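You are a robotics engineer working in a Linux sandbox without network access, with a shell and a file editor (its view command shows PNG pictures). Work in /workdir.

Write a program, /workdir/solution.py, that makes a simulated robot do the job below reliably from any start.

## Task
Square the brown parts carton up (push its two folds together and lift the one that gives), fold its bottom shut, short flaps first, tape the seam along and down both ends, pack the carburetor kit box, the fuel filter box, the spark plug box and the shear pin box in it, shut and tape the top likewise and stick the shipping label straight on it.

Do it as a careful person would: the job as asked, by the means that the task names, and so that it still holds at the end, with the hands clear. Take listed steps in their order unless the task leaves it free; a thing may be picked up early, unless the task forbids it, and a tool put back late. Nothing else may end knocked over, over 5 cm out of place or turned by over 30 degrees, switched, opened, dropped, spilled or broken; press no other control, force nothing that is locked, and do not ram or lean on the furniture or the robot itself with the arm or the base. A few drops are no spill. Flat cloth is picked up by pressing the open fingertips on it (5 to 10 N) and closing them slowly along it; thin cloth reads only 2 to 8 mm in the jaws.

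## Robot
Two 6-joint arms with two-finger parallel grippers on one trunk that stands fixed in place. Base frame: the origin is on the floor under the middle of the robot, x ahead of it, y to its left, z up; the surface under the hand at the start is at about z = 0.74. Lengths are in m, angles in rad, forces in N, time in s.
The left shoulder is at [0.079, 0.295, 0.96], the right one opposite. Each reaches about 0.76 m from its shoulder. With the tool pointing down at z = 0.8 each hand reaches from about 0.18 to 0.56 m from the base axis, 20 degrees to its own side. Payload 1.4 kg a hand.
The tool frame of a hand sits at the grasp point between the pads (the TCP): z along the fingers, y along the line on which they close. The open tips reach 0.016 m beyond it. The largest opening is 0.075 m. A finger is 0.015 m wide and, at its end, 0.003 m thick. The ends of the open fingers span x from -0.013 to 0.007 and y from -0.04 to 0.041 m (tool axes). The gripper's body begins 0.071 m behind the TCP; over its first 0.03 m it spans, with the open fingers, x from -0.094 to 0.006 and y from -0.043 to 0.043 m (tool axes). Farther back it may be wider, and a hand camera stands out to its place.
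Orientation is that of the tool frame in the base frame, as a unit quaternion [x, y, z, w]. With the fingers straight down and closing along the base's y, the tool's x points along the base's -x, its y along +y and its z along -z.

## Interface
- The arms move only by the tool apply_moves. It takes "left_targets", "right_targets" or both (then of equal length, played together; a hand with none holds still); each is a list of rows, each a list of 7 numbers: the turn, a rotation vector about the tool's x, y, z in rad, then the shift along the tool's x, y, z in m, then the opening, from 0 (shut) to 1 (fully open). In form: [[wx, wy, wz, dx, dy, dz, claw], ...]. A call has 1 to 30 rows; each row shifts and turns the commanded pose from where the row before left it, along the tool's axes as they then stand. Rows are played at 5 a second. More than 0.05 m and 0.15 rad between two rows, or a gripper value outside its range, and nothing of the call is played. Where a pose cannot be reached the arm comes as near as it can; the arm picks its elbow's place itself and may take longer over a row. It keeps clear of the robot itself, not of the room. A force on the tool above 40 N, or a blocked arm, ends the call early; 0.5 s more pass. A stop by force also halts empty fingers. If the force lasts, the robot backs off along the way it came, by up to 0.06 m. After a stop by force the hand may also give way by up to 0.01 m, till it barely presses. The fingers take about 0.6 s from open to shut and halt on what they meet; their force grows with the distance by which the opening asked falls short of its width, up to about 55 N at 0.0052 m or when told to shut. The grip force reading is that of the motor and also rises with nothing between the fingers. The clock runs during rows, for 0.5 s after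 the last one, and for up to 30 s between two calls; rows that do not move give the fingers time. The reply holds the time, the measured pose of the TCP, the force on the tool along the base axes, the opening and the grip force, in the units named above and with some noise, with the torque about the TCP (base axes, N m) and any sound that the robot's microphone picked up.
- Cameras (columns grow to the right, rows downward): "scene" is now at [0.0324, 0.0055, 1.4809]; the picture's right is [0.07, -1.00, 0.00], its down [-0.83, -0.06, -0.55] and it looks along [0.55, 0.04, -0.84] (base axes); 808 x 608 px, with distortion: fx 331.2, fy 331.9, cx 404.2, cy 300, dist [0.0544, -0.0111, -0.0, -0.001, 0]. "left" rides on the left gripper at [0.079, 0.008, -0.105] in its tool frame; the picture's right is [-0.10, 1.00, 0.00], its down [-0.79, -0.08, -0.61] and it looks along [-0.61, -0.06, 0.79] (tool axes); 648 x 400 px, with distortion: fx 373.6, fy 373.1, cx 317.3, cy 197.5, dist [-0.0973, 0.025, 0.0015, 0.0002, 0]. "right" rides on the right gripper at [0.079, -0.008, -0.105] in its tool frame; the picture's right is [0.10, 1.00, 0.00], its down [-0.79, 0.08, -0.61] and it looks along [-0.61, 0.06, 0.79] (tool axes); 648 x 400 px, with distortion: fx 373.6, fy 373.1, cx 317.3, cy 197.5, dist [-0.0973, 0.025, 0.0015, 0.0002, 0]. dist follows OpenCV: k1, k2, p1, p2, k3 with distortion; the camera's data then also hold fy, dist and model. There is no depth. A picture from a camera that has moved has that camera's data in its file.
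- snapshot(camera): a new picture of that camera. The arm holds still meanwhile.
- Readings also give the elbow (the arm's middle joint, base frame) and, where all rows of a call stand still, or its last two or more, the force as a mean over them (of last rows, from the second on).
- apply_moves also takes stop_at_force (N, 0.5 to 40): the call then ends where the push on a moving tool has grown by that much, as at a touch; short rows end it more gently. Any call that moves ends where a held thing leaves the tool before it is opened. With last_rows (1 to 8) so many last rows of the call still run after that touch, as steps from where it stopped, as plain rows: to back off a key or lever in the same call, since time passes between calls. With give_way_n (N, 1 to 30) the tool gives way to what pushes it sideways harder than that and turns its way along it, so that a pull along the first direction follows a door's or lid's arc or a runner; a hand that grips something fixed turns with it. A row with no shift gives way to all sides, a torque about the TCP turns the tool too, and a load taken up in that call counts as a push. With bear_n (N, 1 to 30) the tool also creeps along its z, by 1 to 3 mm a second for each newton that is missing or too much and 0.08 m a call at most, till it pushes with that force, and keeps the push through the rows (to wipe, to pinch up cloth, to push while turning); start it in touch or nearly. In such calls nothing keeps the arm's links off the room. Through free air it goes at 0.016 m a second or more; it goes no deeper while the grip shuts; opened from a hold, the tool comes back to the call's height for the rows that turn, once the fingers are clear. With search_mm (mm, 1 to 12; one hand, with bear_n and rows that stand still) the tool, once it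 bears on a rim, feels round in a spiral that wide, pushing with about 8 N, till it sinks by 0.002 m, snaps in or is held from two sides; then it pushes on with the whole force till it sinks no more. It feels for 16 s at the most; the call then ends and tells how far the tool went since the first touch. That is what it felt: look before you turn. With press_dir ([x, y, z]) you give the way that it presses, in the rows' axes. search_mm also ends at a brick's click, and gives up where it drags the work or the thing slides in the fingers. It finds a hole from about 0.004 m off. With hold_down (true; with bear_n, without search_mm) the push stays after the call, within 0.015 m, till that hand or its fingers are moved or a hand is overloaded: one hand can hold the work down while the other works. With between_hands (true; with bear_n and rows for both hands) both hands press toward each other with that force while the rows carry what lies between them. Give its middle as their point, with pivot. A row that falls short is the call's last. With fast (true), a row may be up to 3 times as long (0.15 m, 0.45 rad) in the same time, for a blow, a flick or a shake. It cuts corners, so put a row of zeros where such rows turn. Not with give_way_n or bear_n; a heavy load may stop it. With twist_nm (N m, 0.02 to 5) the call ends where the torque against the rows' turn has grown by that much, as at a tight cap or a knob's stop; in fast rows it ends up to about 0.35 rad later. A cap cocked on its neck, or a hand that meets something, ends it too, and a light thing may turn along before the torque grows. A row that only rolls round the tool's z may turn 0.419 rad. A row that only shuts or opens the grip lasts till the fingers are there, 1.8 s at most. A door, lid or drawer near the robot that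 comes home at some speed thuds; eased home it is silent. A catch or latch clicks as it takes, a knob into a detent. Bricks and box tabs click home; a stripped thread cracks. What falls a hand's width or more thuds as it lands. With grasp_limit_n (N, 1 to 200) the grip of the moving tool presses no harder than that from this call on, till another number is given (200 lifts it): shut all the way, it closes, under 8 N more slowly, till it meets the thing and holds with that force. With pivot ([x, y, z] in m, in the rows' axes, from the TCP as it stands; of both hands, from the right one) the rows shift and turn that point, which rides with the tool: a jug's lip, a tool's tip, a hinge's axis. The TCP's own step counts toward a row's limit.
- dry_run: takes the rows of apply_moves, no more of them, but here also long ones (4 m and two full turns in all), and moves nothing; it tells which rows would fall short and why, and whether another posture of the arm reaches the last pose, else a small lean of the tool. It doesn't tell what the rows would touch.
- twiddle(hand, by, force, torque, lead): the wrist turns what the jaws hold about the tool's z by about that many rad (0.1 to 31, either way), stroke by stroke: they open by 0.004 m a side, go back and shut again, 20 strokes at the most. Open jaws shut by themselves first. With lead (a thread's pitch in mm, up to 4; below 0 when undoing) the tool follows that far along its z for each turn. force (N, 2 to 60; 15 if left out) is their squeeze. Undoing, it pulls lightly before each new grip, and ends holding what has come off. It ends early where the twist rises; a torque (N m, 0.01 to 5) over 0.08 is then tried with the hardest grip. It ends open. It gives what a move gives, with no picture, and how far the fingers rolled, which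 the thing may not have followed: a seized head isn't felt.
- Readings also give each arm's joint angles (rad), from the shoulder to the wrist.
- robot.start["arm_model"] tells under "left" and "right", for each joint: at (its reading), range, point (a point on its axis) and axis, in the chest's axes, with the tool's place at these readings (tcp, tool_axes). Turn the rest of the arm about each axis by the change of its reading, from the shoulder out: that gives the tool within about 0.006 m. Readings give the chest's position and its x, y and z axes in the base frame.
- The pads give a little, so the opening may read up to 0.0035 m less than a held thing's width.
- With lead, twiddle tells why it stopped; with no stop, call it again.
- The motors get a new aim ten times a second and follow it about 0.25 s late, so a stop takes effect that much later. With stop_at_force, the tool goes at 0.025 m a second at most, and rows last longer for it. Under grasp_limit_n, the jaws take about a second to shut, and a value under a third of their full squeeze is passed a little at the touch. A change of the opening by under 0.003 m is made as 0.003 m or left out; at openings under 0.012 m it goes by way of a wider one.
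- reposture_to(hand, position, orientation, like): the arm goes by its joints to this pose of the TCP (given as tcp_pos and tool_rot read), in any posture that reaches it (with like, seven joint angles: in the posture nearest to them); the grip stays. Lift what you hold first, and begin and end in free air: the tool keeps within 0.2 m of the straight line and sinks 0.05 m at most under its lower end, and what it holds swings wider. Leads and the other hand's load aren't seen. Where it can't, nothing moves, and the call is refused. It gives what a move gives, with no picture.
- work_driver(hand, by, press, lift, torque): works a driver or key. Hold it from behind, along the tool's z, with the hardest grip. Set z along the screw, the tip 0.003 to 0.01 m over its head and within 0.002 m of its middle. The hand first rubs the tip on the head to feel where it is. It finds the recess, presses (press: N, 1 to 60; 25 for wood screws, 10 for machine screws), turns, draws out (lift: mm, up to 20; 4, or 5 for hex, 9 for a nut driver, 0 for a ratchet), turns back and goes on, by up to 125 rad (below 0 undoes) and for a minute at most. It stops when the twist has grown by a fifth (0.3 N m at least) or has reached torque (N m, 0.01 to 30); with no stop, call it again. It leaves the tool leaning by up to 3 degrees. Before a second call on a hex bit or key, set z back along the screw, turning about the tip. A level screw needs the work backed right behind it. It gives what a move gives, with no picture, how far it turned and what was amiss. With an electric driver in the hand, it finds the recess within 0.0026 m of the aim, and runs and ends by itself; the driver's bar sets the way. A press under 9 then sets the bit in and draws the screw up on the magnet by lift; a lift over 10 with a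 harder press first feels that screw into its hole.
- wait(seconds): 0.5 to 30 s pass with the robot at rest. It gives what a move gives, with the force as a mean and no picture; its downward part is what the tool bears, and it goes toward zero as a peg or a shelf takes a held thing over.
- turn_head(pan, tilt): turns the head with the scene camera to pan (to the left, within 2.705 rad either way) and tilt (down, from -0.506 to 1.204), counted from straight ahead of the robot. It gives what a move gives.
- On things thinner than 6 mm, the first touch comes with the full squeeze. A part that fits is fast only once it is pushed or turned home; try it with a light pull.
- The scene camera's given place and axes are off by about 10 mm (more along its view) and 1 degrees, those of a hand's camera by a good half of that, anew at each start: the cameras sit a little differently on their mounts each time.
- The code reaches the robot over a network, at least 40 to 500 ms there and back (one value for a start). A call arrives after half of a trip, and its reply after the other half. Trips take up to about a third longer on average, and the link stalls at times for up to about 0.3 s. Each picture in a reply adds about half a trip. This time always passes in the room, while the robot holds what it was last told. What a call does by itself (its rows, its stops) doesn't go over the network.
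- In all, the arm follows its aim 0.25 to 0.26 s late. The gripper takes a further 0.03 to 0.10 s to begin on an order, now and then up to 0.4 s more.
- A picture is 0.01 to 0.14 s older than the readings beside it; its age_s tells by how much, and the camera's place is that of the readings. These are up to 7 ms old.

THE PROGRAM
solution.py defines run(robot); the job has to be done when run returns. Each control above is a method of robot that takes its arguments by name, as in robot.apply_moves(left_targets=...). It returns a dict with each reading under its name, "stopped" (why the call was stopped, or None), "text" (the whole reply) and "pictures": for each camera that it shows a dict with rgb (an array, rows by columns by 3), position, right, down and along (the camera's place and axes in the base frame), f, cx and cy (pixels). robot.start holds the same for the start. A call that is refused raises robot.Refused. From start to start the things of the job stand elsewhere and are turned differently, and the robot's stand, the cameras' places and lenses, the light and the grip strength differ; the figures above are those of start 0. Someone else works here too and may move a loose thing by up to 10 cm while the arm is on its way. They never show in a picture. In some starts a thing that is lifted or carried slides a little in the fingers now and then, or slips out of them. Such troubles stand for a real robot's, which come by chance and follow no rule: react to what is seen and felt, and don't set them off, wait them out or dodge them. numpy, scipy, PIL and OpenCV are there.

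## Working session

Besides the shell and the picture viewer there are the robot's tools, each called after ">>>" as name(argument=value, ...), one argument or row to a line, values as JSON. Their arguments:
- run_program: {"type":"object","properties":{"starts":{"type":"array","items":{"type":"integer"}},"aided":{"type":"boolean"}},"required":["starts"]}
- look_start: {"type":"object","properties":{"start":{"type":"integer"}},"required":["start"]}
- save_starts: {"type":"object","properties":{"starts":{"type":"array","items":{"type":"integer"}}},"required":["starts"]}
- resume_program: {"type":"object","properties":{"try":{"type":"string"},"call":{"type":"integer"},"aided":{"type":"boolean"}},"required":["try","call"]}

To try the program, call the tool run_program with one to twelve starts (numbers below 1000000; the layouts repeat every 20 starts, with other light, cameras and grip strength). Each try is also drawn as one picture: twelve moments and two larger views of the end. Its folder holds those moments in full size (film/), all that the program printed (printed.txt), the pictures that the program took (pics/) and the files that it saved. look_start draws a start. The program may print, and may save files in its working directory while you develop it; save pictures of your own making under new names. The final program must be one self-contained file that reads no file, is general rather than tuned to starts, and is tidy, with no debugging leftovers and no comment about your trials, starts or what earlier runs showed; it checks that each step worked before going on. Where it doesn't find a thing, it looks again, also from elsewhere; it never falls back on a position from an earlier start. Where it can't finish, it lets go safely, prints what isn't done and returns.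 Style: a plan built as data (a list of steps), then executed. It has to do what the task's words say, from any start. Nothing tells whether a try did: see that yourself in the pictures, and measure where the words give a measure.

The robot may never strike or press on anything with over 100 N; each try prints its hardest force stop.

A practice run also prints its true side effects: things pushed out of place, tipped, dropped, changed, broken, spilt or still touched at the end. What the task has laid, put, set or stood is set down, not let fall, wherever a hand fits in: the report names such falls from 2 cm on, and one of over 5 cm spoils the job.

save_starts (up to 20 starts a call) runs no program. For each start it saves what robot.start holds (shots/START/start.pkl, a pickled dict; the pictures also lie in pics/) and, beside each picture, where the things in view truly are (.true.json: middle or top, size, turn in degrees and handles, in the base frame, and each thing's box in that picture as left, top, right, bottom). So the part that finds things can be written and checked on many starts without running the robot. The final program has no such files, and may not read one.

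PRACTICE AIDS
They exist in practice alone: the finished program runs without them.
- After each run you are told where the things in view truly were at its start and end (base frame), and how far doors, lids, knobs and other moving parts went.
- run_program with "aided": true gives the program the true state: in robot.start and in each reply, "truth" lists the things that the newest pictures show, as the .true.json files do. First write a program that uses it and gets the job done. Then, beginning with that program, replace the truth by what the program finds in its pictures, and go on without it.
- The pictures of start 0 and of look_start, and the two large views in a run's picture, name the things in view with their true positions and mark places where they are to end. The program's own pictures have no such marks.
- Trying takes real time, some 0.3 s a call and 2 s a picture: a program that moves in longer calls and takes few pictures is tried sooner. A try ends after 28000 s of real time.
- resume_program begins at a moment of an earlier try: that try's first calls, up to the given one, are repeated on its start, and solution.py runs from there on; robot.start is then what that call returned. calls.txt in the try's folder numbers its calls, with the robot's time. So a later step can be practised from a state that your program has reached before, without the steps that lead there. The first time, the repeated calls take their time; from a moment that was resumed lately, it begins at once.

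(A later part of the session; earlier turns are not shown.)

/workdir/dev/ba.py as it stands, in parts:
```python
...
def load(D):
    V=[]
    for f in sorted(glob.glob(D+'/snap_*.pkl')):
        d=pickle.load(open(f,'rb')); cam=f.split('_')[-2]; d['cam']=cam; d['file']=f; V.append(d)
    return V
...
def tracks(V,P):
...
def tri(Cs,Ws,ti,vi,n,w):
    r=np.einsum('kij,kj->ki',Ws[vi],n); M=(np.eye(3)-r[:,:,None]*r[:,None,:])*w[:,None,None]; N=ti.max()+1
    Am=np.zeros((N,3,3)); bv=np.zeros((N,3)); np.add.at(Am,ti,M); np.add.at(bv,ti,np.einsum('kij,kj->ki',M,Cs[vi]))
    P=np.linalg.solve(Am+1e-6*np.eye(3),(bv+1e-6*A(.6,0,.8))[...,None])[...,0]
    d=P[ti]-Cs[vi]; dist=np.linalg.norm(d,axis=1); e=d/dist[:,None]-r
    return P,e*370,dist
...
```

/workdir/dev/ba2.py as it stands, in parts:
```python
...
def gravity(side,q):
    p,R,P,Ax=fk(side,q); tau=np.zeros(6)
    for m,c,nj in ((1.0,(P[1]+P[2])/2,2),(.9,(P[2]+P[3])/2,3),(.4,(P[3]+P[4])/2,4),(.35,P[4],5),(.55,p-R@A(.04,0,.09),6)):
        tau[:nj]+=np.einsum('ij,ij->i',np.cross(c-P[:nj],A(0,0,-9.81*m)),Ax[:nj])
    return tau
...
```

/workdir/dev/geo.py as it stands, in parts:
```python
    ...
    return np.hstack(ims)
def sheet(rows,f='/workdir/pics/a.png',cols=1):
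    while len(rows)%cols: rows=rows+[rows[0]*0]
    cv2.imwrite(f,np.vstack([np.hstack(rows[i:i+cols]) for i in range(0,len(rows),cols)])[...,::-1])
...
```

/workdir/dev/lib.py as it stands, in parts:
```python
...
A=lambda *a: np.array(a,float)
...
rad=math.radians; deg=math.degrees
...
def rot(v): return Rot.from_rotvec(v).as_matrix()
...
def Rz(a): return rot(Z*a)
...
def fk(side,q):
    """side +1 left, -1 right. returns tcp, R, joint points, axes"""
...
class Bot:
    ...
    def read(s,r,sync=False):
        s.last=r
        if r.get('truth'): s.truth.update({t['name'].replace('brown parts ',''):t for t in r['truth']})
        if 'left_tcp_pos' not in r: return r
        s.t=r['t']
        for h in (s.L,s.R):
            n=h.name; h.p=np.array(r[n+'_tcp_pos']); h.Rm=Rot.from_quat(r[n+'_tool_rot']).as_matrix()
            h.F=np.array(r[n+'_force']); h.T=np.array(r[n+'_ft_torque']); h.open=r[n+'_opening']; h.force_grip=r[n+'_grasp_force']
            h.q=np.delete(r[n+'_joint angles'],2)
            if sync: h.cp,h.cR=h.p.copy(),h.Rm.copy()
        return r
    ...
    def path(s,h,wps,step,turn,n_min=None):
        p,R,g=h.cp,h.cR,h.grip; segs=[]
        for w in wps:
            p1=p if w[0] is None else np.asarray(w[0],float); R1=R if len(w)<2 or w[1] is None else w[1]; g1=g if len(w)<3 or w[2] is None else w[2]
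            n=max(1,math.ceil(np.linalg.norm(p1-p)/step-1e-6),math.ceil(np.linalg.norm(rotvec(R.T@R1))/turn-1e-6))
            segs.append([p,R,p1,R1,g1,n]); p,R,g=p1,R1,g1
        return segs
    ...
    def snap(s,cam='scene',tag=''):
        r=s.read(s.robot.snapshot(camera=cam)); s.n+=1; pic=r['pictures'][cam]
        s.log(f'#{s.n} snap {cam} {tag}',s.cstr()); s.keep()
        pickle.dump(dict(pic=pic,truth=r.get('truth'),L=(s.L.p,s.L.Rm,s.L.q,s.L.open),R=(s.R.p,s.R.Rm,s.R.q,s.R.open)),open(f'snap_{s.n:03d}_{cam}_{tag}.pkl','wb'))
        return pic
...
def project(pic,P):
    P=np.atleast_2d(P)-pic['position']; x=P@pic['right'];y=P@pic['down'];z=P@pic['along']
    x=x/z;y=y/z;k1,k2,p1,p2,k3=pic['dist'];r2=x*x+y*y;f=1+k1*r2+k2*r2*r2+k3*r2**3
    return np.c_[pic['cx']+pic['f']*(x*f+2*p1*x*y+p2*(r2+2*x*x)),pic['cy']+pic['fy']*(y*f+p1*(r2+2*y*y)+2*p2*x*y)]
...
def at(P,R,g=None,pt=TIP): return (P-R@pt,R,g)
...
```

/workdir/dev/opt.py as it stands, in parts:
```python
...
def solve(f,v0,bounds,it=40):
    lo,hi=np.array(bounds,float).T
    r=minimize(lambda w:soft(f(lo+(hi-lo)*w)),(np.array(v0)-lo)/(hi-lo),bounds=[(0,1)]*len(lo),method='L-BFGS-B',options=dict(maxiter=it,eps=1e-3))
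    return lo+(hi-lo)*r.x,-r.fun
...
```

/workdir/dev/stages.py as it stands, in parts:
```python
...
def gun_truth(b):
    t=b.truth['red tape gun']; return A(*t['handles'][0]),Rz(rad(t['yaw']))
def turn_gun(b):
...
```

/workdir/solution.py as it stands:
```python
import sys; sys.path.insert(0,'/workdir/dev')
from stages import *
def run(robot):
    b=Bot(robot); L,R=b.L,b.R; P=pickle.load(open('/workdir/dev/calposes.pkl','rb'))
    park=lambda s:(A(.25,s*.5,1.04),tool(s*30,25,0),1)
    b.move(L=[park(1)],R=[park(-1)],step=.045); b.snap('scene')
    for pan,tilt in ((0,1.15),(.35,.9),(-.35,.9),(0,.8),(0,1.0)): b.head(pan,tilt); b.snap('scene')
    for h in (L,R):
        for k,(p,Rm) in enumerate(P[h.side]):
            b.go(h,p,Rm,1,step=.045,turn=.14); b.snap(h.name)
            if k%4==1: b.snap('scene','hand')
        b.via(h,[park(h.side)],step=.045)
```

```bash
cd /workdir/dev; cat > ba4.py <<'E'
from ba import *
from ba2 import gravity
def campose(v,y):
    if v['cam']=='scene': return v['C']+v['W']@y[:3],v['W']@rot(y[3:6])
    side=1 if v['cam']=='left' else -1; q=v['L' if side>0 else 'R'][2]
    if 'fk' not in v: v['fk']=fk(side,q)[:2]; v['g']=gravity(side,q)
    p0,R0=v['fk']; p1,R1=fk(side,q+y[:6]+y[12:18]*v['g']+y[18:24]*np.tanh(v['g']/A(1,.3,.3,.05,.05,.03)))[:2]; D=R1@R0.T; W=D@v['W']
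    return p1+D@(v['C']-p0)+W@y[6:9],W@rot(y[9:12])
SL={'scene':slice(0,6),'left':slice(6,30),'right':slice(30,54)}
def fit(V,T,sag=0.,play=0.,jit=(.0005,.002),scales=(40,20,10,5,3,2,1.5,1,1,1,1,1)):
    ti,vi,n=T; n=n[:,:2]/n[:,2:]; NV=len(V); N=ti.max()+1
    arm=[.025]*3+[.04]*3+[.004]*3+[.008]*3+list(A(1,1,1,8,8,8)*.003*sag+1e-7)+[.01*play+1e-7]*6
    sg=np.r_[.007,.007,.012,.013,.013,.013,arm,arm,np.tile([jit[0]]*3+[jit[1]]*3,NV)]; x=np.zeros(len(sg)); M=len(x)
    def cams():
        C=np.zeros((NV,3));W=np.zeros((NV,3,3));G=np.zeros((NV,6,M))
        for k,v in enumerate(V):
            sl=SL[v['cam']]; y=x[sl]; c,w=campose(v,y)
            for j in range(len(y)):
                y2=y.copy(); y2[j]+=1e-5; c2,w2=campose(v,y2); d=w2@w.T; G[k,:,sl.start+j]=np.r_[c2-c,d[2,1],d[0,2],d[1,0]]/1e-5
            e=x[54+6*k:60+6*k]; G[k,:,54+6*k:60+6*k]=np.eye(6); C[k]=c+e[:3]; W[k]=rot(e[3:])@w
        return C,W,G.reshape(-1,M)
    C,W,G=cams(); P=tri(C,W,ti,vi,T[2],np.ones(len(ti)))[0]
    for sc in scales:
        C,W,G=cams()
        for inner in range(3):
            d=P[ti]-C[vi]; c=np.einsum('kj,kji->ki',d,W[vi]); z=np.maximum(c[:,2],.05); u=c[:,:2]/z[:,None]; e=(n-u)*370; r=np.linalg.norm(e,axis=1)
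            w=(c[:,2]>.17)/(1+(r/sc)**2)**2/sc**2
            Jp=(W[vi].transpose(0,2,1)[:,:2]-u[:,:,None]*W[vi][:,None,:,2])*(370/z)[:,None,None]
            Hp=np.zeros((N,3,3)); np.add.at(Hp,ti,np.einsum('k,kai,kaj->kij',w,Jp,Jp)); Hi=np.linalg.inv(Hp+np.eye(3)*100)
            gp=np.zeros((N,3)); np.add.at(gp,ti,np.einsum('k,kai,ka->ki',w,Jp,e))
            if inner<2: P=P+np.einsum('nij,nj->ni',Hi,gp)
        Jc=np.concatenate([-Jp,np.cross(Jp,d[:,None,:])],2)
        Hc=np.zeros((NV,6,6)); np.add.at(Hc,vi,np.einsum('k,kai,kaj->kij',w,Jc,Jc)); gc=np.zeros((NV,6)); np.add.at(gc,vi,np.einsum('k,kai,ka->ki',w,Jc,e))
        B=np.zeros((NV,6,N,3)); B[vi,:,ti]=np.einsum('k,kai,kaj->kij',w,Jc,Jp); BH=np.einsum('vinj,njk->vink',B,Hi).reshape(NV*6,-1); B=B.reshape(NV*6,-1)
        from scipy.linalg import block_diag
        S=block_diag(*Hc)-BH@B.T; g=gc.ravel()-BH@gp.ravel(); H=G.T@S@G+np.diag(sg**-2)
        dx=np.linalg.solve(H,G.T@g-x/sg**2); x+=dx; P=P+np.einsum('nij,nj->ni',Hi,gp-(B.T@(G@dx)).reshape(N,3))
    return x,r,P,np.sqrt(np.diag(np.linalg.inv(H))),((x/sg)**2)
def check_truth(V,T,P,r):
    tr={t['name']:t for v in V for t in v['truth'] or []}; good=np.bincount(T[0],r<1)>=4; out=[]
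    for k,h in (('shipping label',.815),('carburetor kit box',.774),('fuel filter box',.782),('spark plug box',.766),('shear pin box',.77)):
        c=A(*tr[k]['centre']); m=good&(np.linalg.norm(P[:,:2]-c[:2],axis=1)<.04)&(abs(P[:,2]-h)<.03)
        if m.sum()>3: out.append(f"{k[:4]} n{m.sum()} dz{(np.median(P[m,2])-h)*1e3:.0f}")
    return out
if __name__=='__main__':
  for D in sys.argv[1:]:
    V,T=pickle.load(open(D+'/tracks.pkl','rb'))
    for sag,play in ((0,0),(1,0),(0,1)):
        x,r,P,sd,chi=fit(V,T,sag,play); E=x[54:].reshape(-1,6); hand=np.array([v['cam']!='scene' for v in V])
        print(D,sag,play,'median',np.median(r).round(2),'<1:',(r<1).mean().round(2),'chi',chi[:54].sum().round(),chi[54:].sum().round(),np.degrees(E[hand,3:].std(0)).round(2),np.degrees(E[~hand,3:].std(0)).round(2),check_truth(V,T,P,r))
        print('  scene',(x[:3]*1e3).round(),np.degrees(x[3:6]).round(1))
        for y in (x[6:30],x[30:54]): print('  arm',np.degrees(y[:6]).round(1),(y[6:9]*1e3).round(),np.degrees(y[9:12]).round(1),(y[12:18]*1e3).round(1) if sag else '',np.degrees(y[18:]).round(1) if play else '')
        if not sag+play: pickle.dump((x,P),open(D+'/fit.pkl','wb'))
E
time python3 ba4.py ../runs/061_start8 ../runs/061_start3 ../runs/061_start11 ../runs/061_start15
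```

```text
../runs/061_start8 0 0 median 0.25 <1: 0.8 chi 72.0 130.0 [0.1  0.09 0.13] [0.08 0.02 0.04] ['ship n7 dz2', 'carb n13 dz-4', 'fuel n46 dz-4', 'spar n37 dz-2', 'shea n10 dz-7']
  scene [ 6. 17. -6.] [-1.1 -0.2  0.4]
  arm [ 0.2  0.1 -0.1  3.1  3.  -5.9] [-7.  4.  2.] [ 0.3  1.3 -2. ]  
  arm [ 0.4  0.4 -0.1  2.6 -2.9 -0.4] [-8.  0. -6.] [ 0.5  1.2 -1. ]  
../runs/061_start8 1 0 median 0.25 <1: 0.8 chi 36.0 97.0 [0.09 0.05 0.13] [0.07 0.03 0.04] ['ship n8 dz2', 'carb n14 dz-1', 'fuel n54 dz-0', 'spar n38 dz-1', 'shea n9 dz-4']
  scene [ 7. 16. -9.] [-1.  -0.2  0.5]
  arm [ 0.6  0.6 -0.3  2.7  2.5 -3.4] [-2.  3.  1.] [ 0.8 -0.2 -0.2] [ -0.5  -1.1   0.8   6.5 -29.9 -31.7] 
  arm [-0.3 -0.4 -0.3  2.  -2.9 -2.4] [-4.  3. -7.] [ 0.6  0.1 -0.1] [ 0.7  0.7  1.5 13.5 14.2 39.8] 
../runs/061_start8 0 1 median 0.25 <1: 0.8 chi 41.0 112.0 [0.1  0.05 0.13] [0.08 0.03 0.04] ['ship n8 dz1', 'carb n13 dz-4', 'fuel n52 dz-3', 'spar n38 dz-3', 'shea n9 dz-8']
  scene [ 7. 16. -7.] [-1.1 -0.1  0.4]
  arm [ 0.5  0.2 -0.2  3.2  1.6 -3.3] [-2.  4.  2.] [ 0.5  0.2 -0.3]  [-0.7  0.  -0.   0.2 -1.5 -0.4]
  arm [-0.2  0.2 -0.   1.9 -1.9 -2.2] [-4.  3. -7.] [ 0.6  0.2 -0.2]  [ 0.6  0.  -0.   0.4  1.2 -0.1]
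../runs/061_start3 0 0 median 0.24 <1: 0.84 chi 29.0 104.0 [0.1  0.07 0.13] [0.05 0.02 0.01] ['ship n43 dz-8', 'carb n40 dz-8', 'fuel n63 dz-10', 'spar n19 dz-10', 'shea n6 dz-4']
  scene [ 9. -2. -4.] [-1.  -0.6  1.4]
  arm [-0.   0.1  1.2 -0.6 -2.   2.3] [-4. -4. -7.] [-0.7 -0.3  0.9]  
  arm [-0.   0.7  0.7 -0.6  0.9 -1.8] [ 5.  5. -2.] [ 0.1 -0.7  0.2]  
../runs/061_start3 1 0 median 0.24 <1: 0.84 chi 22.0 68.0 [0.06 0.05 0.11] [0.04 0.02 0.01] ['ship n43 dz-5', 'carb n40 dz-5', 'fuel n63 dz-7', 'spar n19 dz-6', 'shea n6 dz-1']
  scene [ 9. -2. -5.] [-0.9 -0.6  1.4]
  arm [ 0.  -0.5  1.1 -0.8 -2.1  1.4] [-5. -3. -7.] [-0.4  0.1  0.3] [ 0.2  0.5  1.3 11.4  5.1 13.9] 
  arm [ 0.2 -0.3  0.8 -0.7  0.8 -1. ] [ 2.  5. -1.] [ 0.4 -0.2 -0.3] [-0.   1.   1.2 11.8 -6.7 -5.3] 
../runs/061_start3 0 1 median 0.23 <1: 0.84 chi 24.0 78.0 [0.07 0.05 0.12] [0.04 0.02 0.01] ['ship n43 dz-7', 'carb n40 dz-7', 'fuel n63 dz-9', 'spar n19 dz-9', 'shea n6 dz-4']
  scene [ 9. -2. -4.] [-0.9 -0.6  1.4]
  arm [-0.1 -0.   1.1 -0.9 -1.6  1.4] [-6. -3. -7.] [-0.7  0.1  0.4]  [ 0.2 -0.   0.2  0.2  0.5  0.2]
  arm [ 0.2  0.4  0.7 -0.7  0.5 -0.8] [ 3.  5. -1.] [ 0.4 -0.3 -0.3]  [-0.2  0.1  0.1  0.3 -0.4 -0.3]
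../runs/061_start11 0 0 median 0.25 <1: 0.85 chi 35.0 149.0 [0.13 0.08 0.12] [0.06 0.04 0.01] ['ship n10 dz-8', 'carb n41 dz-10', 'fuel n67 dz-9', 'spar n10 dz-7', 'shea n32 dz-8']
  scene [ 4. 20.  3.] [-0.5 -0.6 -0.4]
  arm [ 1.3  1.4 -1.2 -0.   2.9 -3.9] [-6.  5. -0.] [-0.4  1.1 -1.1]  
  arm [-0.6  0.6  0.5 -0.6  0.2  0.9] [-2. -2.  0.] [-0.1 -0.3 -0.3]  
../runs/061_start11 1 0 median 0.24 <1: 0.85 chi 24.0 110.0 [0.07 0.06 0.12] [0.06 0.03 0.01] ['ship n11 dz-7', 'carb n42 dz-7', 'fuel n67 dz-7', 'spar n10 dz-5', 'shea n33 dz-6']
  scene [ 5. 19.  2.] [-0.5 -0.6 -0.3]
  arm [ 1.8  1.8 -1.3 -0.4  2.7 -2.3] [-2.  4. -1.] [ 0.1  0.1 -0.1] [ -0.5  -0.9   0.8  10.6 -15.6 -34.4] 
  arm [-0.7 -0.1  0.1 -0.9  0.1  0.8] [-1. -0.  0.] [ 0.1 -0.5 -0.4] [ 0.1  0.8  2.2 14.   2.7  5.9] 
../runs/061_start11 0 1 median 0.24 <1: 0.85 chi 25.0 127.0 [0.1  0.07 0.12] [0.06 0.04 0.01] ['ship n11 dz-8', 'carb n42 dz-10', 'fuel n67 dz-9', 'spar n10 dz-7', 'shea n32 dz-8']
  scene [ 4. 20.  3.] [-0.5 -0.6 -0.4]
  arm [ 1.4  1.4 -1.1 -0.1  1.9 -2.3] [-3.  5. -0.] [-0.3  0.4 -0. ]  [-0.5  0.2 -0.2  0.2 -1.1  0.1]
  arm [-0.6  0.5  0.4 -0.9  0.1  1. ] [-2. -1.  0.] [ 0.1 -0.5 -0.3]  [ 0.   0.1  0.1  0.4  0.  -0.3]
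../runs/061_start15 0 0 median 0.27 <1: 0.84 chi 48.0 140.0 [0.11 0.1  0.14] [0.13 0.01 0.02] ['ship n13 dz-2', 'carb n10 dz-12', 'fuel n12 dz-4', 'spar n34 dz-4', 'shea n50 dz-2']
  scene [ 2. -7. -7.] [-0.5  1.   0.2]
  arm [ 2.1 -0.   0.  -3.3 -1.8  2.6] [  3.   5. -15.] [ 0.4 -0.4  0.9]  
  arm [-1.8  0.3  0.2  1.5  1.5 -2. ] [ 1.  1. -6.] [-0.3 -0.5  1.4]  
../runs/061_start15 1 0 median 0.26 <1: 0.84 chi 35.0 93.0 [0.06 0.06 0.13] [0.11 0.02 0.02] ['ship n14 dz-0', 'carb n10 dz-12', 'fuel n13 dz-2', 'spar n39 dz-2', 'shea n50 dz-1']
  scene [ 1. -6. -8.] [-0.3  0.8  0.2]
  arm [ 1.9 -0.7  0.3 -3.6 -2.   1.5] [  1.   5. -15.] [0.7 0.1 0.2] [ 0.4  0.6  0.2 11.4 -0.5 24.1] 
  arm [-1.3 -0.4  0.3  1.3  1.2 -0.5] [-4.  1. -4.] [0.1 0.4 0.6] [ -0.3   0.6   0.1  12.6 -15.6 -21. ] 
../runs/061_start15 0 1 median 0.27 <1: 0.84 chi 37.0 99.0 [0.07 0.05 0.13] [0.12 0.02 0.02] ['ship n13 dz-2', 'carb n10 dz-12', 'fuel n13 dz-4', 'spar n37 dz-4', 'shea n51 dz-2']
  scene [ 1. -6. -7.] [-0.4  0.9  0.2]
  arm [ 1.9 -0.2  0.2 -3.7 -1.3  1.5] [  0.   5. -15.] [0.4 0.1 0.2]  [ 0.2 -0.   0.   0.3  0.6  0.3]
  arm [-1.4  0.1  0.2  1.5  0.6 -0.3] [-3.  1. -5.] [0.  0.4 0.6]  [-0.4  0.   0.   0.4 -0.9 -0.4]
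real	0m16.355s
user	0m31.217s
sys	0m0.242s
```

```bash
cd /workdir
cat > dev/lay.py <<'E'
import sys,glob; sys.path.insert(0,'/workdir/dev')
from lib import *
def layout(k):
    T={}
    for f in glob.glob(f'/workdir/shots/{k}/pics/*.true.json'):
        for t in json.load(open(f))['things']: T[t['name'].replace('brown parts ','')]=t
    return T
if __name__=='__main__':
    ims=[]
    for k in range(20):
        T=layout(k); d=pickle.load(open(f'/workdir/shots/{k}/start.pkl','rb')); pic=d['pictures']['scene']
        xs=np.linspace(.78,.08,234); ys=np.linspace(.56,-.62,394); G=np.stack(np.meshgrid(xs,ys,indexing='ij'),-1)
        uv=project(pic,np.c_[G.reshape(-1,2),np.full(G.size//2,.745)]).reshape(G.shape).astype(np.float32)
        im=cv2.remap(pic['rgb'],uv[...,0],uv[...,1],cv2.INTER_LINEAR)//2+64
        px=lambda P:np.c_[(.56-P[:,1])/.003,(.78-P[:,0])/.003].round().astype(np.int32)
        def rect(c,yaw,x0,x1,y0,y1,col): cv2.polylines(im,[px(A(*c)+np.array([[x0,y0,0],[x1,y0,0],[x1,y1,0],[x0,y1,0]])@Rz(rad(yaw)).T)],True,col,1,cv2.LINE_AA)
        t=T['carton']; rect(t['centre'],t['yaw'],-.105,.255,-.128,.128,(255,160,0))
        for n,col in (('carburetor kit box',(0,0,255)),('fuel filter box',(0,200,0)),('spark plug box',(255,255,0)),('shear pin box',(255,0,0))):
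            t=T[n]; l,w=t['size'][:2]; rect(t['centre'],t['yaw'],-l/2,l/2,-w/2,w/2,col)
        t=T['shipping label']; rect(t['centre'],t['yaw'],-.057,.057,-.03,.09,(0,0,0))
        if 'red tape gun' in T: t=T['red tape gun']; rect(t['handles'][0],t['yaw'],-.06,.24,-.045,.078,(255,0,255))
        rect((0,0,0),0,0,.165,-.45,.45,(255,255,255)); rect((.41,-.04,0),-35,-.107,.107,-.079,.079,(0,255,255))
        cv2.putText(im,str(k),(3,16),0,.6,(0,0,0),2); ims.append(im)
    cv2.imwrite('/workdir/pics/a.png',np.vstack([np.hstack(ims[i:i+4]) for i in range(0,20,4)])[...,::-1])
E
python3 dev/lay.py
```

```text
Traceback (most recent call last):
  File "/workdir/dev/lay.py", line 20, in <module>
    t=T['shipping label']; rect(t['centre'],t['yaw'],-.057,.057,-.03,.09,(0,0,0))
      ~^^^^^^^^^^^^^^^^^^
KeyError: 'shipping label'
```

View /workdir/pics/a.png

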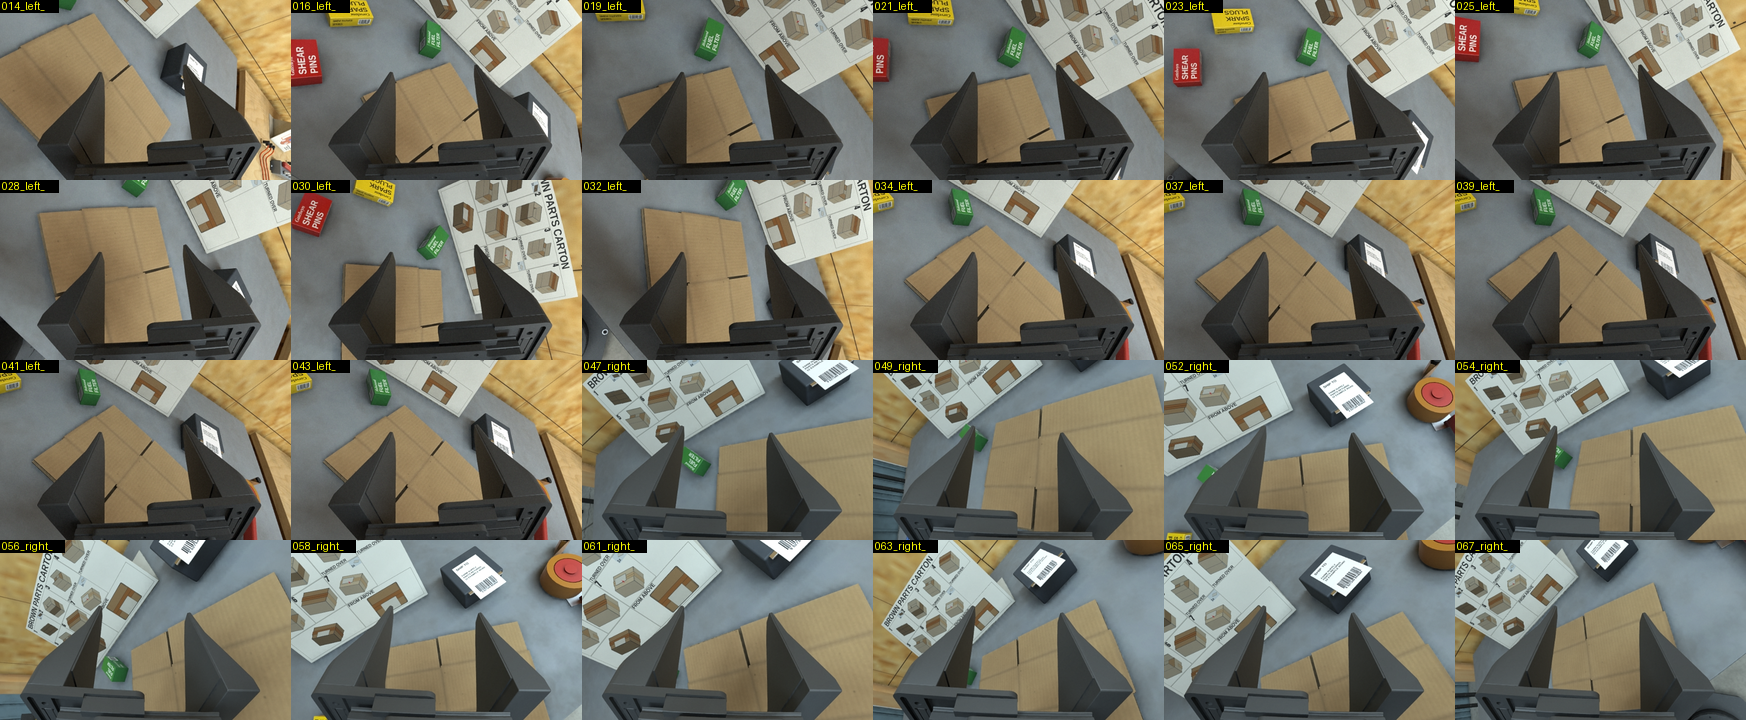

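```bash
cd /workdir; sed -i "s/^        t=T\['shipping label'\]; rect/        if 'shipping label' in T: t=T['shipping label']; rect/" dev/lay.py; python3 dev/lay.py
```

```text
Traceback (most recent call last):
  File "/workdir/dev/lay.py", line 17, in <module>
    t=T['carton']; rect(t['centre'],t['yaw'],-.105,.255,-.128,.128,(255,160,0))
      ~^^^^^^^^^^
KeyError: 'carton'
```

View /workdir/pics/a.png

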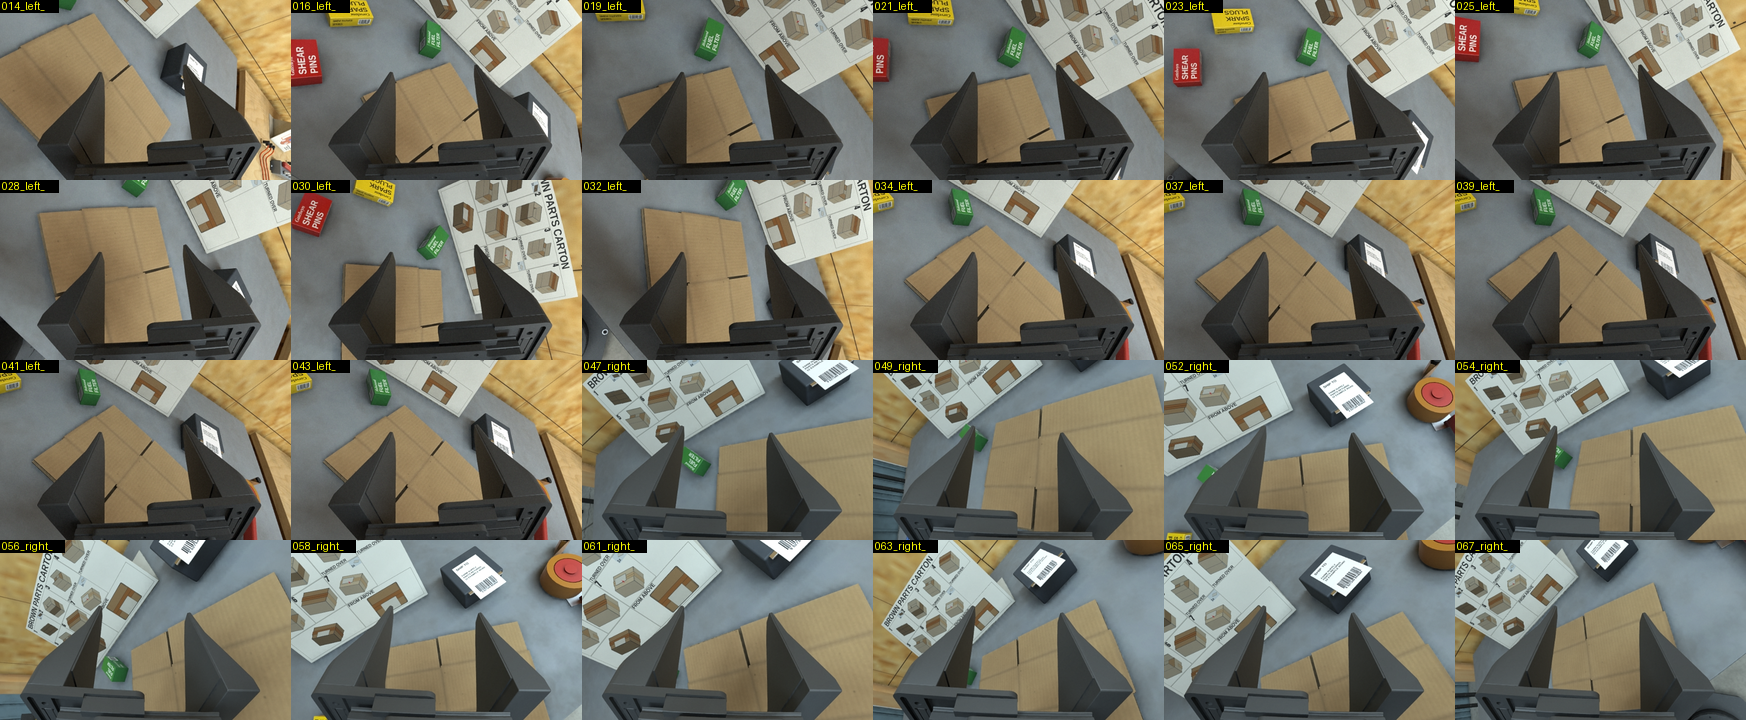

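```bash
cd /workdir; sed -i "s/^        t=T\['carton'\]; rect(t\['centre'\],t\['yaw'\],-.105,.255,-.128,.128,(255,160,0))/        if 'carton' in T: t=T['carton']; rect(t['centre'],t['yaw'],-.105,.255,-.128,.128,(255,160,0))/" dev/lay.py; python3 dev/lay.py && echo done
```

```text
done
```

View /workdir/pics/a.png

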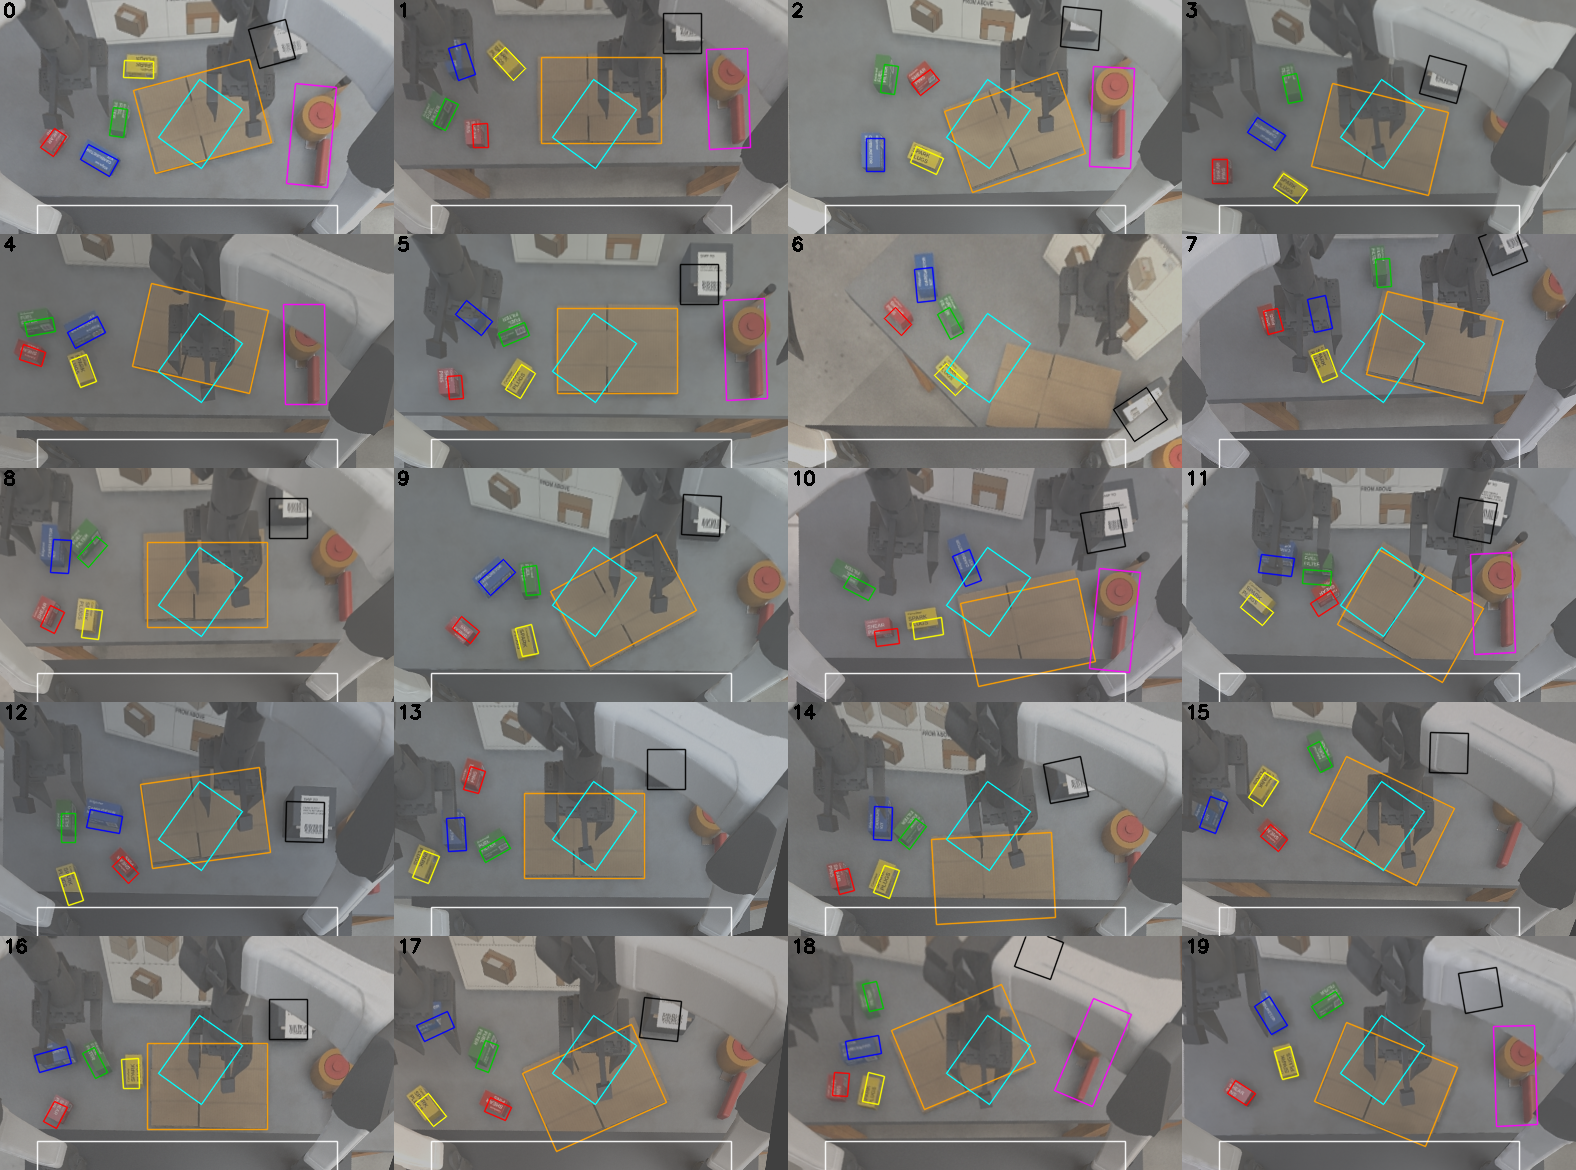

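```bash
cd /workdir; for r in 039 041 042 043 046 047 048 049 050 051 052 053 054; do echo "== $r"; sed -n '4,40p' runs/${r}_start8/solution.py | grep -v "except Abort\|    try:\|b=Bot"; done
```

```text
== 039
        b.go(b.L,A(.30,.28,1.08),aim(-50,45,-X),0); stand2(b,(.40,-.02),-50)
        short_flaps(b); long2(b)
== 041
        short_flaps(b); long2(b)
== 042
        b.wait(20)
        c,s,n,sg=sframe2(b)
        fL=lambda a:tl(a,[0,90],(-94,56,-7),(-94,44,-42)); fR=lambda a:tl(a,[0,90],(43,43,-3),(78,40,-50))
        b.move(L=[at(tip(L)+n*.03,fL(0)),at(tip(L)+n*.04+Z*.07,fL(0))],R=[at(tip(R)+Z*.02,fR(90)),at(tip(R)+Z*.08-n*.02,fR(90))],step=.015); ok(b); b.snap('scene')
        c,s,n,sg=sframe2(b)
        HL=c+n*.079+Z*.053-s*.02; HR=c-n*.079+Z*.053+s*.0
        e=lambda d,a,r:r*(Z*math.cos(rad(a))+d*math.sin(rad(a)))
        b.move(L=[at(HL+n*.02+Z*.055,fL(0))],R=[at(HR+e(n,50,.055),fR(90))],step=.015)
        L.push=A(0,0,0); R.push=A(0,0,-7)
        servo(b,{R:(HR+e(n,90,.052),fR(90))})
        L.push=-n*5
        for a in (10,25,40,55,70,85,90):
            if a>30: L.push=rot(s*rad(15))@L.push
            servo(b,{L:(HL+e(-n,a,.057),fL(a))},its=2,tol=.008)
        b.snap('scene')
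== 043
        c,s,n,sg=sframe2(b)
        b.move(L=[at(tip(L)+Z*.02,L.Rm),at(tip(L)+Z*.08+n*.03,L.Rm)],R=[at(tip(R)+Z*.02,R.Rm),at(tip(R)+Z*.08-n*.03,R.Rm)],step=.015); ok(b)
        b.move(L=[(A(.33,.2,1.05),tool(-36,45,0),.6)],R=[(A(.28,-.25,1.0),tool(20,20,0),.8)]); ok(b)
        turn_gun(b); g=take_gun(b); b.snap('scene'); straddle(b); b.snap('scene')
        c,s,n,sg=sframe2(b); top=c+Z*.057
        def to(ss,z,gam,F=(0,0,0),**k):
            b.via(R,[gun_wp(top+s*ss+Z*z,gun_frame(sg,gam),g,F)],**k); ok(b)
            P,G=gun_now(R,g); d=P-top; b.log('    roller',(A(d@s,d@n,d[2])*1e3).round(),'gam',round(deg(math.atan2(G[:,0]@s,-G[2,0]))),'w',(A(G[:,2]@s,G[:,2]@n,G[2,2])).round(2),b.truth['red tape gun'].get('handles'),b.truth['red tape gun']['centre'])
        to(.17,.03,5); to(.16,-.035,3); b.snap('scene'); b.snap('right')
        to(.121,-.035,3,-s*5,step=.008); b.snap('scene')
        to(.121,-.01,5,-s*5,step=.008); to(.121,.015,8,-s*4,step=.008); b.snap('scene')
        to(.10,.025,12,-Z*5-s*2,step=.008); to(.06,.025,15,-Z*8-s*2,step=.008); to(.0,.025,12,-Z*8-s*2,step=.008); b.snap('scene'); b.snap('right')
== 046
        b.truth['red tape gun']=dict(handles=[[.346,-.462,.769]],yaw=2,centre=None)
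        b.go(R,A(.28,-.35,.99),DOWN)
        turn_gun(b); g=take_gun(b); b.snap('scene'); straddle(b); b.snap('scene')
        c,s,n,sg=sframe2(b); top=c+Z*.057
        def to(ss,z,gam,F=(0,0,0),**k):
            b.via(R,[gun_wp(top+s*ss+Z*z,gun_frame(sg,gam),g,F)],**k); ok(b)
            P,G=gun_now(R,g); d=P-top; b.log('    roller',(A(d@s,d@n,d[2])*1e3).round(),'gam',round(deg(math.atan2(G[:,0]@s,-G[2,0]))),'w',(A(G[:,2]@s,G[:,2]@n,G[2,2])).round(2),b.truth['red tape gun'].get('handles'),b.truth['red tape gun']['centre'])
        to(.17,.03,5); to(.16,-.035,3); b.snap('scene'); b.snap('right')
        to(.121,-.035,3,-s*5,step=.008); b.snap('scene')
        to(.121,-.01,5,-s*5,step=.008); to(.121,.015,8,-s*4,step=.008); b.snap('scene')
        to(.10,.025,12,-Z*5-s*2,step=.008); to(.06,.025,15,-Z*8-s*2,step=.008); to(.0,.025,12,-Z*8-s*2,step=.008); b.snap('scene'); b.snap('right')
== 047
        b.truth['red tape gun']=dict(handles=[[.396,-.306,.769]],yaw=-89,centre=None)
        g=take_gun(b); b.snap('scene'); straddle(b); b.snap('scene')
        c,s,n,sg=sframe2(b); top=c+Z*.057
        def to(ss,z,gam,F=(0,0,0),**k):
            b.via(R,[gun_wp(top+s*ss+Z*z,gun_frame(sg,gam),g,F)],**k); ok(b)
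            P,G=gun_now(R,g); d=P-top; b.log('    roller',(A(d@s,d@n,d[2])*1e3).round(),'gam',round(deg(math.atan2(G[:,0]@s,-G[2,0]))),'w',(A(G[:,2]@s,G[:,2]@n,G[2,2])).round(2),b.truth['red tape gun'].get('handles'),b.truth['red tape gun']['centre'])
        to(.17,.03,5); to(.16,-.035,3); b.snap('scene'); b.snap('right')
        to(.121,-.035,3,-s*5,step=.008); b.snap('scene')
        to(.121,-.01,5,-s*5,step=.008); to(.121,.015,8,-s*4,step=.008); b.snap('scene')
        to(.10,.025,12,-Z*5-s*2,step=.008); to(.06,.025,15,-Z*8-s*2,step=.008); to(.0,.025,12,-Z*8-s*2,step=.008); b.snap('scene'); b.snap('right')
== 048
        R.grip=0; g=lift_gun(b,gun_grip2(20)); b.snap('scene'); straddle(b); b.snap('scene')
        c,s,n,sg=sframe2(b); top=c+Z*.057
        def to(ss,z,gam,F=(0,0,0),**k):
            b.via(R,[gun_wp(top+s*ss+Z*z,gun_frame(sg,gam),g,F)],**k); ok(b)
            P,G=gun_now(R,g); d=P-top; b.log('    roller',(A(d@s,d@n,d[2])*1e3).round(),'gam',round(deg(math.atan2(G[:,0]@s,-G[2,0]))),'w',(A(G[:,2]@s,G[:,2]@n,G[2,2])).round(2),b.truth['red tape gun'].get('handles'),b.truth['red tape gun']['centre'])
        to(.17,.03,5); to(.16,-.035,3); b.snap('scene'); b.snap('right')
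        to(.121,-.035,3,-s*5,step=.008); b.snap('scene')
        to(.121,-.01,5,-s*5,step=.008); to(.121,.015,8,-s*4,step=.008); b.snap('scene')
        to(.10,.025,12,-Z*5-s*2,step=.008); to(.06,.025,15,-Z*8-s*2,step=.008); to(.0,.025,12,-Z*8-s*2,step=.008); b.snap('scene'); b.snap('right')
== 049
        b.snap('right'); T=Taper(b,gun_grip2(20)); T.to(.14,-.04,2); b.snap('left')
        T.to(.121,-.04,2,-4); s0=T.p[0]; z=-.04
        while T.p[0]>s0-.008 and z<.06:
            z+=.012; T.to(s0,z,np.interp(z,[-.04,.03],[2,10]),np.interp(z,[-.01,.02],[-4,-2.5]))
        b.snap('left'); zt=T.p[2]; s1=T.p[0]
        T.to(s1-.005,zt,12,-1,3); T.to(s1-.015,zt,14,-1,6); b.snap('left')
        for ss in (.05,.02,-.005): T.to(ss,zt,14,-2,6)
        b.snap('left'); b.snap('scene')
        RL=L.Rm; P=tip(L)
        b.via(L,[at(P+Z*.0,RL),at(P+Z*.03,RL),at(P+Z*.06-T.s*.03+T.n*.12,RL)],step=.015); ok(b); b.snap('scene'); b.snap('left')
== 050
        b.snap('right'); T=Taper(b,gun_grip2(20)); T.dn=.001; s,n=T.s,T.n
        RL=L.Rm; P=tip(L); RL=tool(T.sg,36,0)
        b.via(L,[at(P-s*.02+Z*.015,RL),at(P-s*.05+Z*.03,RL),at(P-s*.06+n*.05+Z*.05,RL),at(P-s*.03+n*.16+Z*.06,RL)],step=.015); ok(b); b.snap('scene')
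        # look at the far wall with the left camera
        tgt=T.top+s*.105-Z*.03
        best=None
        for az in range(20,80,10):
          for el in (10,20,30,40):
            for d in (.22,.28,.34):
                v=-(Rz(rad(T.sg+az))@A(math.cos(rad(el)),0,math.sin(rad(el))))
                for up in (Z,-Z,np.cross(Z,v),-np.cross(Z,v)):
                    p,Rm=look_pose(1,tgt,d,v,up); m=margin(1,p,Rm)
                    if m>.1: b.log('    felt look',az,el,d,up.round(1),m)
        for ss in (-.04,-.07,-.095): T.to(ss,.028,14,-2,6)
        b.snap('scene')
== 051
        b.snap('right'); T=Taper(b,gun_grip2(20)); T.dn=-.002; s,n=T.s,T.n
        T.to(-.10,.028,25,0,5); T.to(-.10,.028,40,0,5)
        P=T.top+n*.052+s*.05; RL=tool(-70,55,0)
        b.via(L,[at(P+n*.03+Z*.06,RL,0),at(P+Z*.02,RL,0)]); ok(b)
        b.via(L,[press(L,P,RL,(0,0,-6),0),press(L,P,RL,(0,0,-12),0)],step=.012); ok(b); P=tip(L)
        T.to(-.10,.028,55,0,5); b.snap('scene'); b.snap('left')
        z0=T.p[2]; ss=T.p[0]
        while T.p[2]>z0-.012 and ss>-.16:
            ss-=.008; T.to(ss,T.p[2],55,0,5)
        b.via(L,[press(L,P,RL,A(0,0,-12)-s*4,0)],step=.012); ok(b); b.snap('scene')
        T.to(T.p[0],T.p[2],55,5,0); s1=T.p[0]
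        for z in (-.01,-.025,-.04): T.to(s1,z,55,6,1)
        b.snap('scene')
        for g in (45,35,25): T.to(s1,-.04,g,5,0)
        b.snap('scene')
        T.to(s1-.03,-.04,30,0,0); T.to(s1-.04,.06,20); b.snap('scene')
== 052
        g=gun_grip2(20); b.snap('right'); T=Taper(b,g); T.use_true=True; T.dn=-.002; s,n=T.s,T.n
        P=tip(L); RL=tool(-70,55,0); d=A(.05,-.02,0)
        b.move(L=[press(L,P+d,RL,A(0,0,-12)+unit(d)*6,0)],R=[gun_wp(T.top+d-s*.10+Z*.022,gun_frame(T.sg,40),g,-Z*3)],step=.008); ok(b)
        P=tip(L); b.via(L,[press(L,P,RL,A(0,0,-12),0)],step=.012); b.snap('scene'); b.snap('right')
        T=Taper(b,g); T.use_true=True; T.dn=-.008; s,n=T.s,T.n
        T.to(T.p[0],T.p[2],48,0,5)
        z0=T.p[2]; ss=T.p[0]
        while T.p[2]>z0-.012 and ss>-.17:
            ss-=.008; T.to(ss,T.p[2],48,0,5)
        b.via(L,[press(L,P,RL,A(0,0,-12)-s*4,0)],step=.012); ok(b); b.snap('scene')
        T.to(T.p[0],T.p[2],48,5,0); s1=T.p[0]
        for z in (-.01,-.025,-.04): T.to(s1,z,48,6,1)
        b.snap('scene')
        for k in (40,32,24): T.to(s1,-.04,k,5,0)
        b.snap('scene')
        T.to(s1-.03,-.04,30,0,0); T.to(s1-.04,.06,20); b.snap('scene')
== 053
        g=gun_grip2(20); b.snap('right'); T=Taper(b,g); T.use_true=True; s,n=T.s,T.n; s0=T.p[0]
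        for z in (.035,.05,.07,.1): T.to(s0,z,12)
        b.snap('scene')
        b.via(R,[gun_wp(A(.42,-.3,1.0),gun_frame(-50,25),g)]); ok(b); b.snap('scene')
        RL=tool(T.sg,45,0); P=T.top-s*.109-Z*.07
        b.via(L,[at(P-s*.04+n*.1+Z*.12,RL,1),at(P-s*.04+Z*.09,RL,1),at(P-s*.025+Z*.02,RL,1)]); ok(b); b.snap('left')
        b.via(L,[at(P+s*.05+n*.008,RL,1)],step=.01); ok(b)
        b.via(L,[at(P+s*.02+Z*.01,RL,1),at(P+Z*.12,RL,1)]); b.snap('scene'); b.snap('right')
        T=Taper(b,g); T.use_true=True; T.dn=-.008; s,n=T.s,T.n
        P=T.top+n*.035+s*.06; RL=tool(-70,55,0)
        b.via(L,[at(P+n*.03+Z*.06,RL,0),at(P+Z*.02,RL,0)]); ok(b)
        b.via(L,[press(L,P,RL,(0,0,-6),0),press(L,P,RL,(0,0,-12),0)],step=.012); ok(b); P=tip(L)
        T.to(-.09,.07,48,step=.03); T.to(-.09,.02,48,0,5)
        z0=T.p[2]; ss=T.p[0]
        while T.p[2]>z0-.012 and ss>-.17:
            ss-=.008; T.to(ss,T.p[2],48,0,5)
        b.via(L,[press(L,P,RL,A(0,0,-12)-s*3,0)],step=.012); ok(b); b.snap('scene')
        T.to(T.p[0],T.p[2],48,5,0); s1=T.p[0]
        for z in (-.015,-.03,-.045): T.to(s1,z,48,6,1)
        b.snap('scene')
        for k in (40,32,24): T.to(s1,-.045,k,5,0)
        b.snap('scene')
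        T.to(s1-.03,-.045,30,0,0); T.to(s1-.04,.06,20); b.snap('scene')
        b.via(R,[gun_wp(A(.36,-.3,1.0),gun_frame(-50,25),g)]); ok(b); b.snap('scene')
== 054
        P=tip(L); b.via(L,[at(P,L.Rm),at(P+A(-.03,.1,.08),tool(-80,55,0))],step=.02); ok(b)
        put_gun(b,gun_grip2(20),(.42,-.43),-122); b.snap('right')
        b.via(R,[(A(.36,-.3,1.0),tool(-20,30,0),1)]); ok(b); b.snap('scene')
        turn_over(b,(.40,-.03),2)
```

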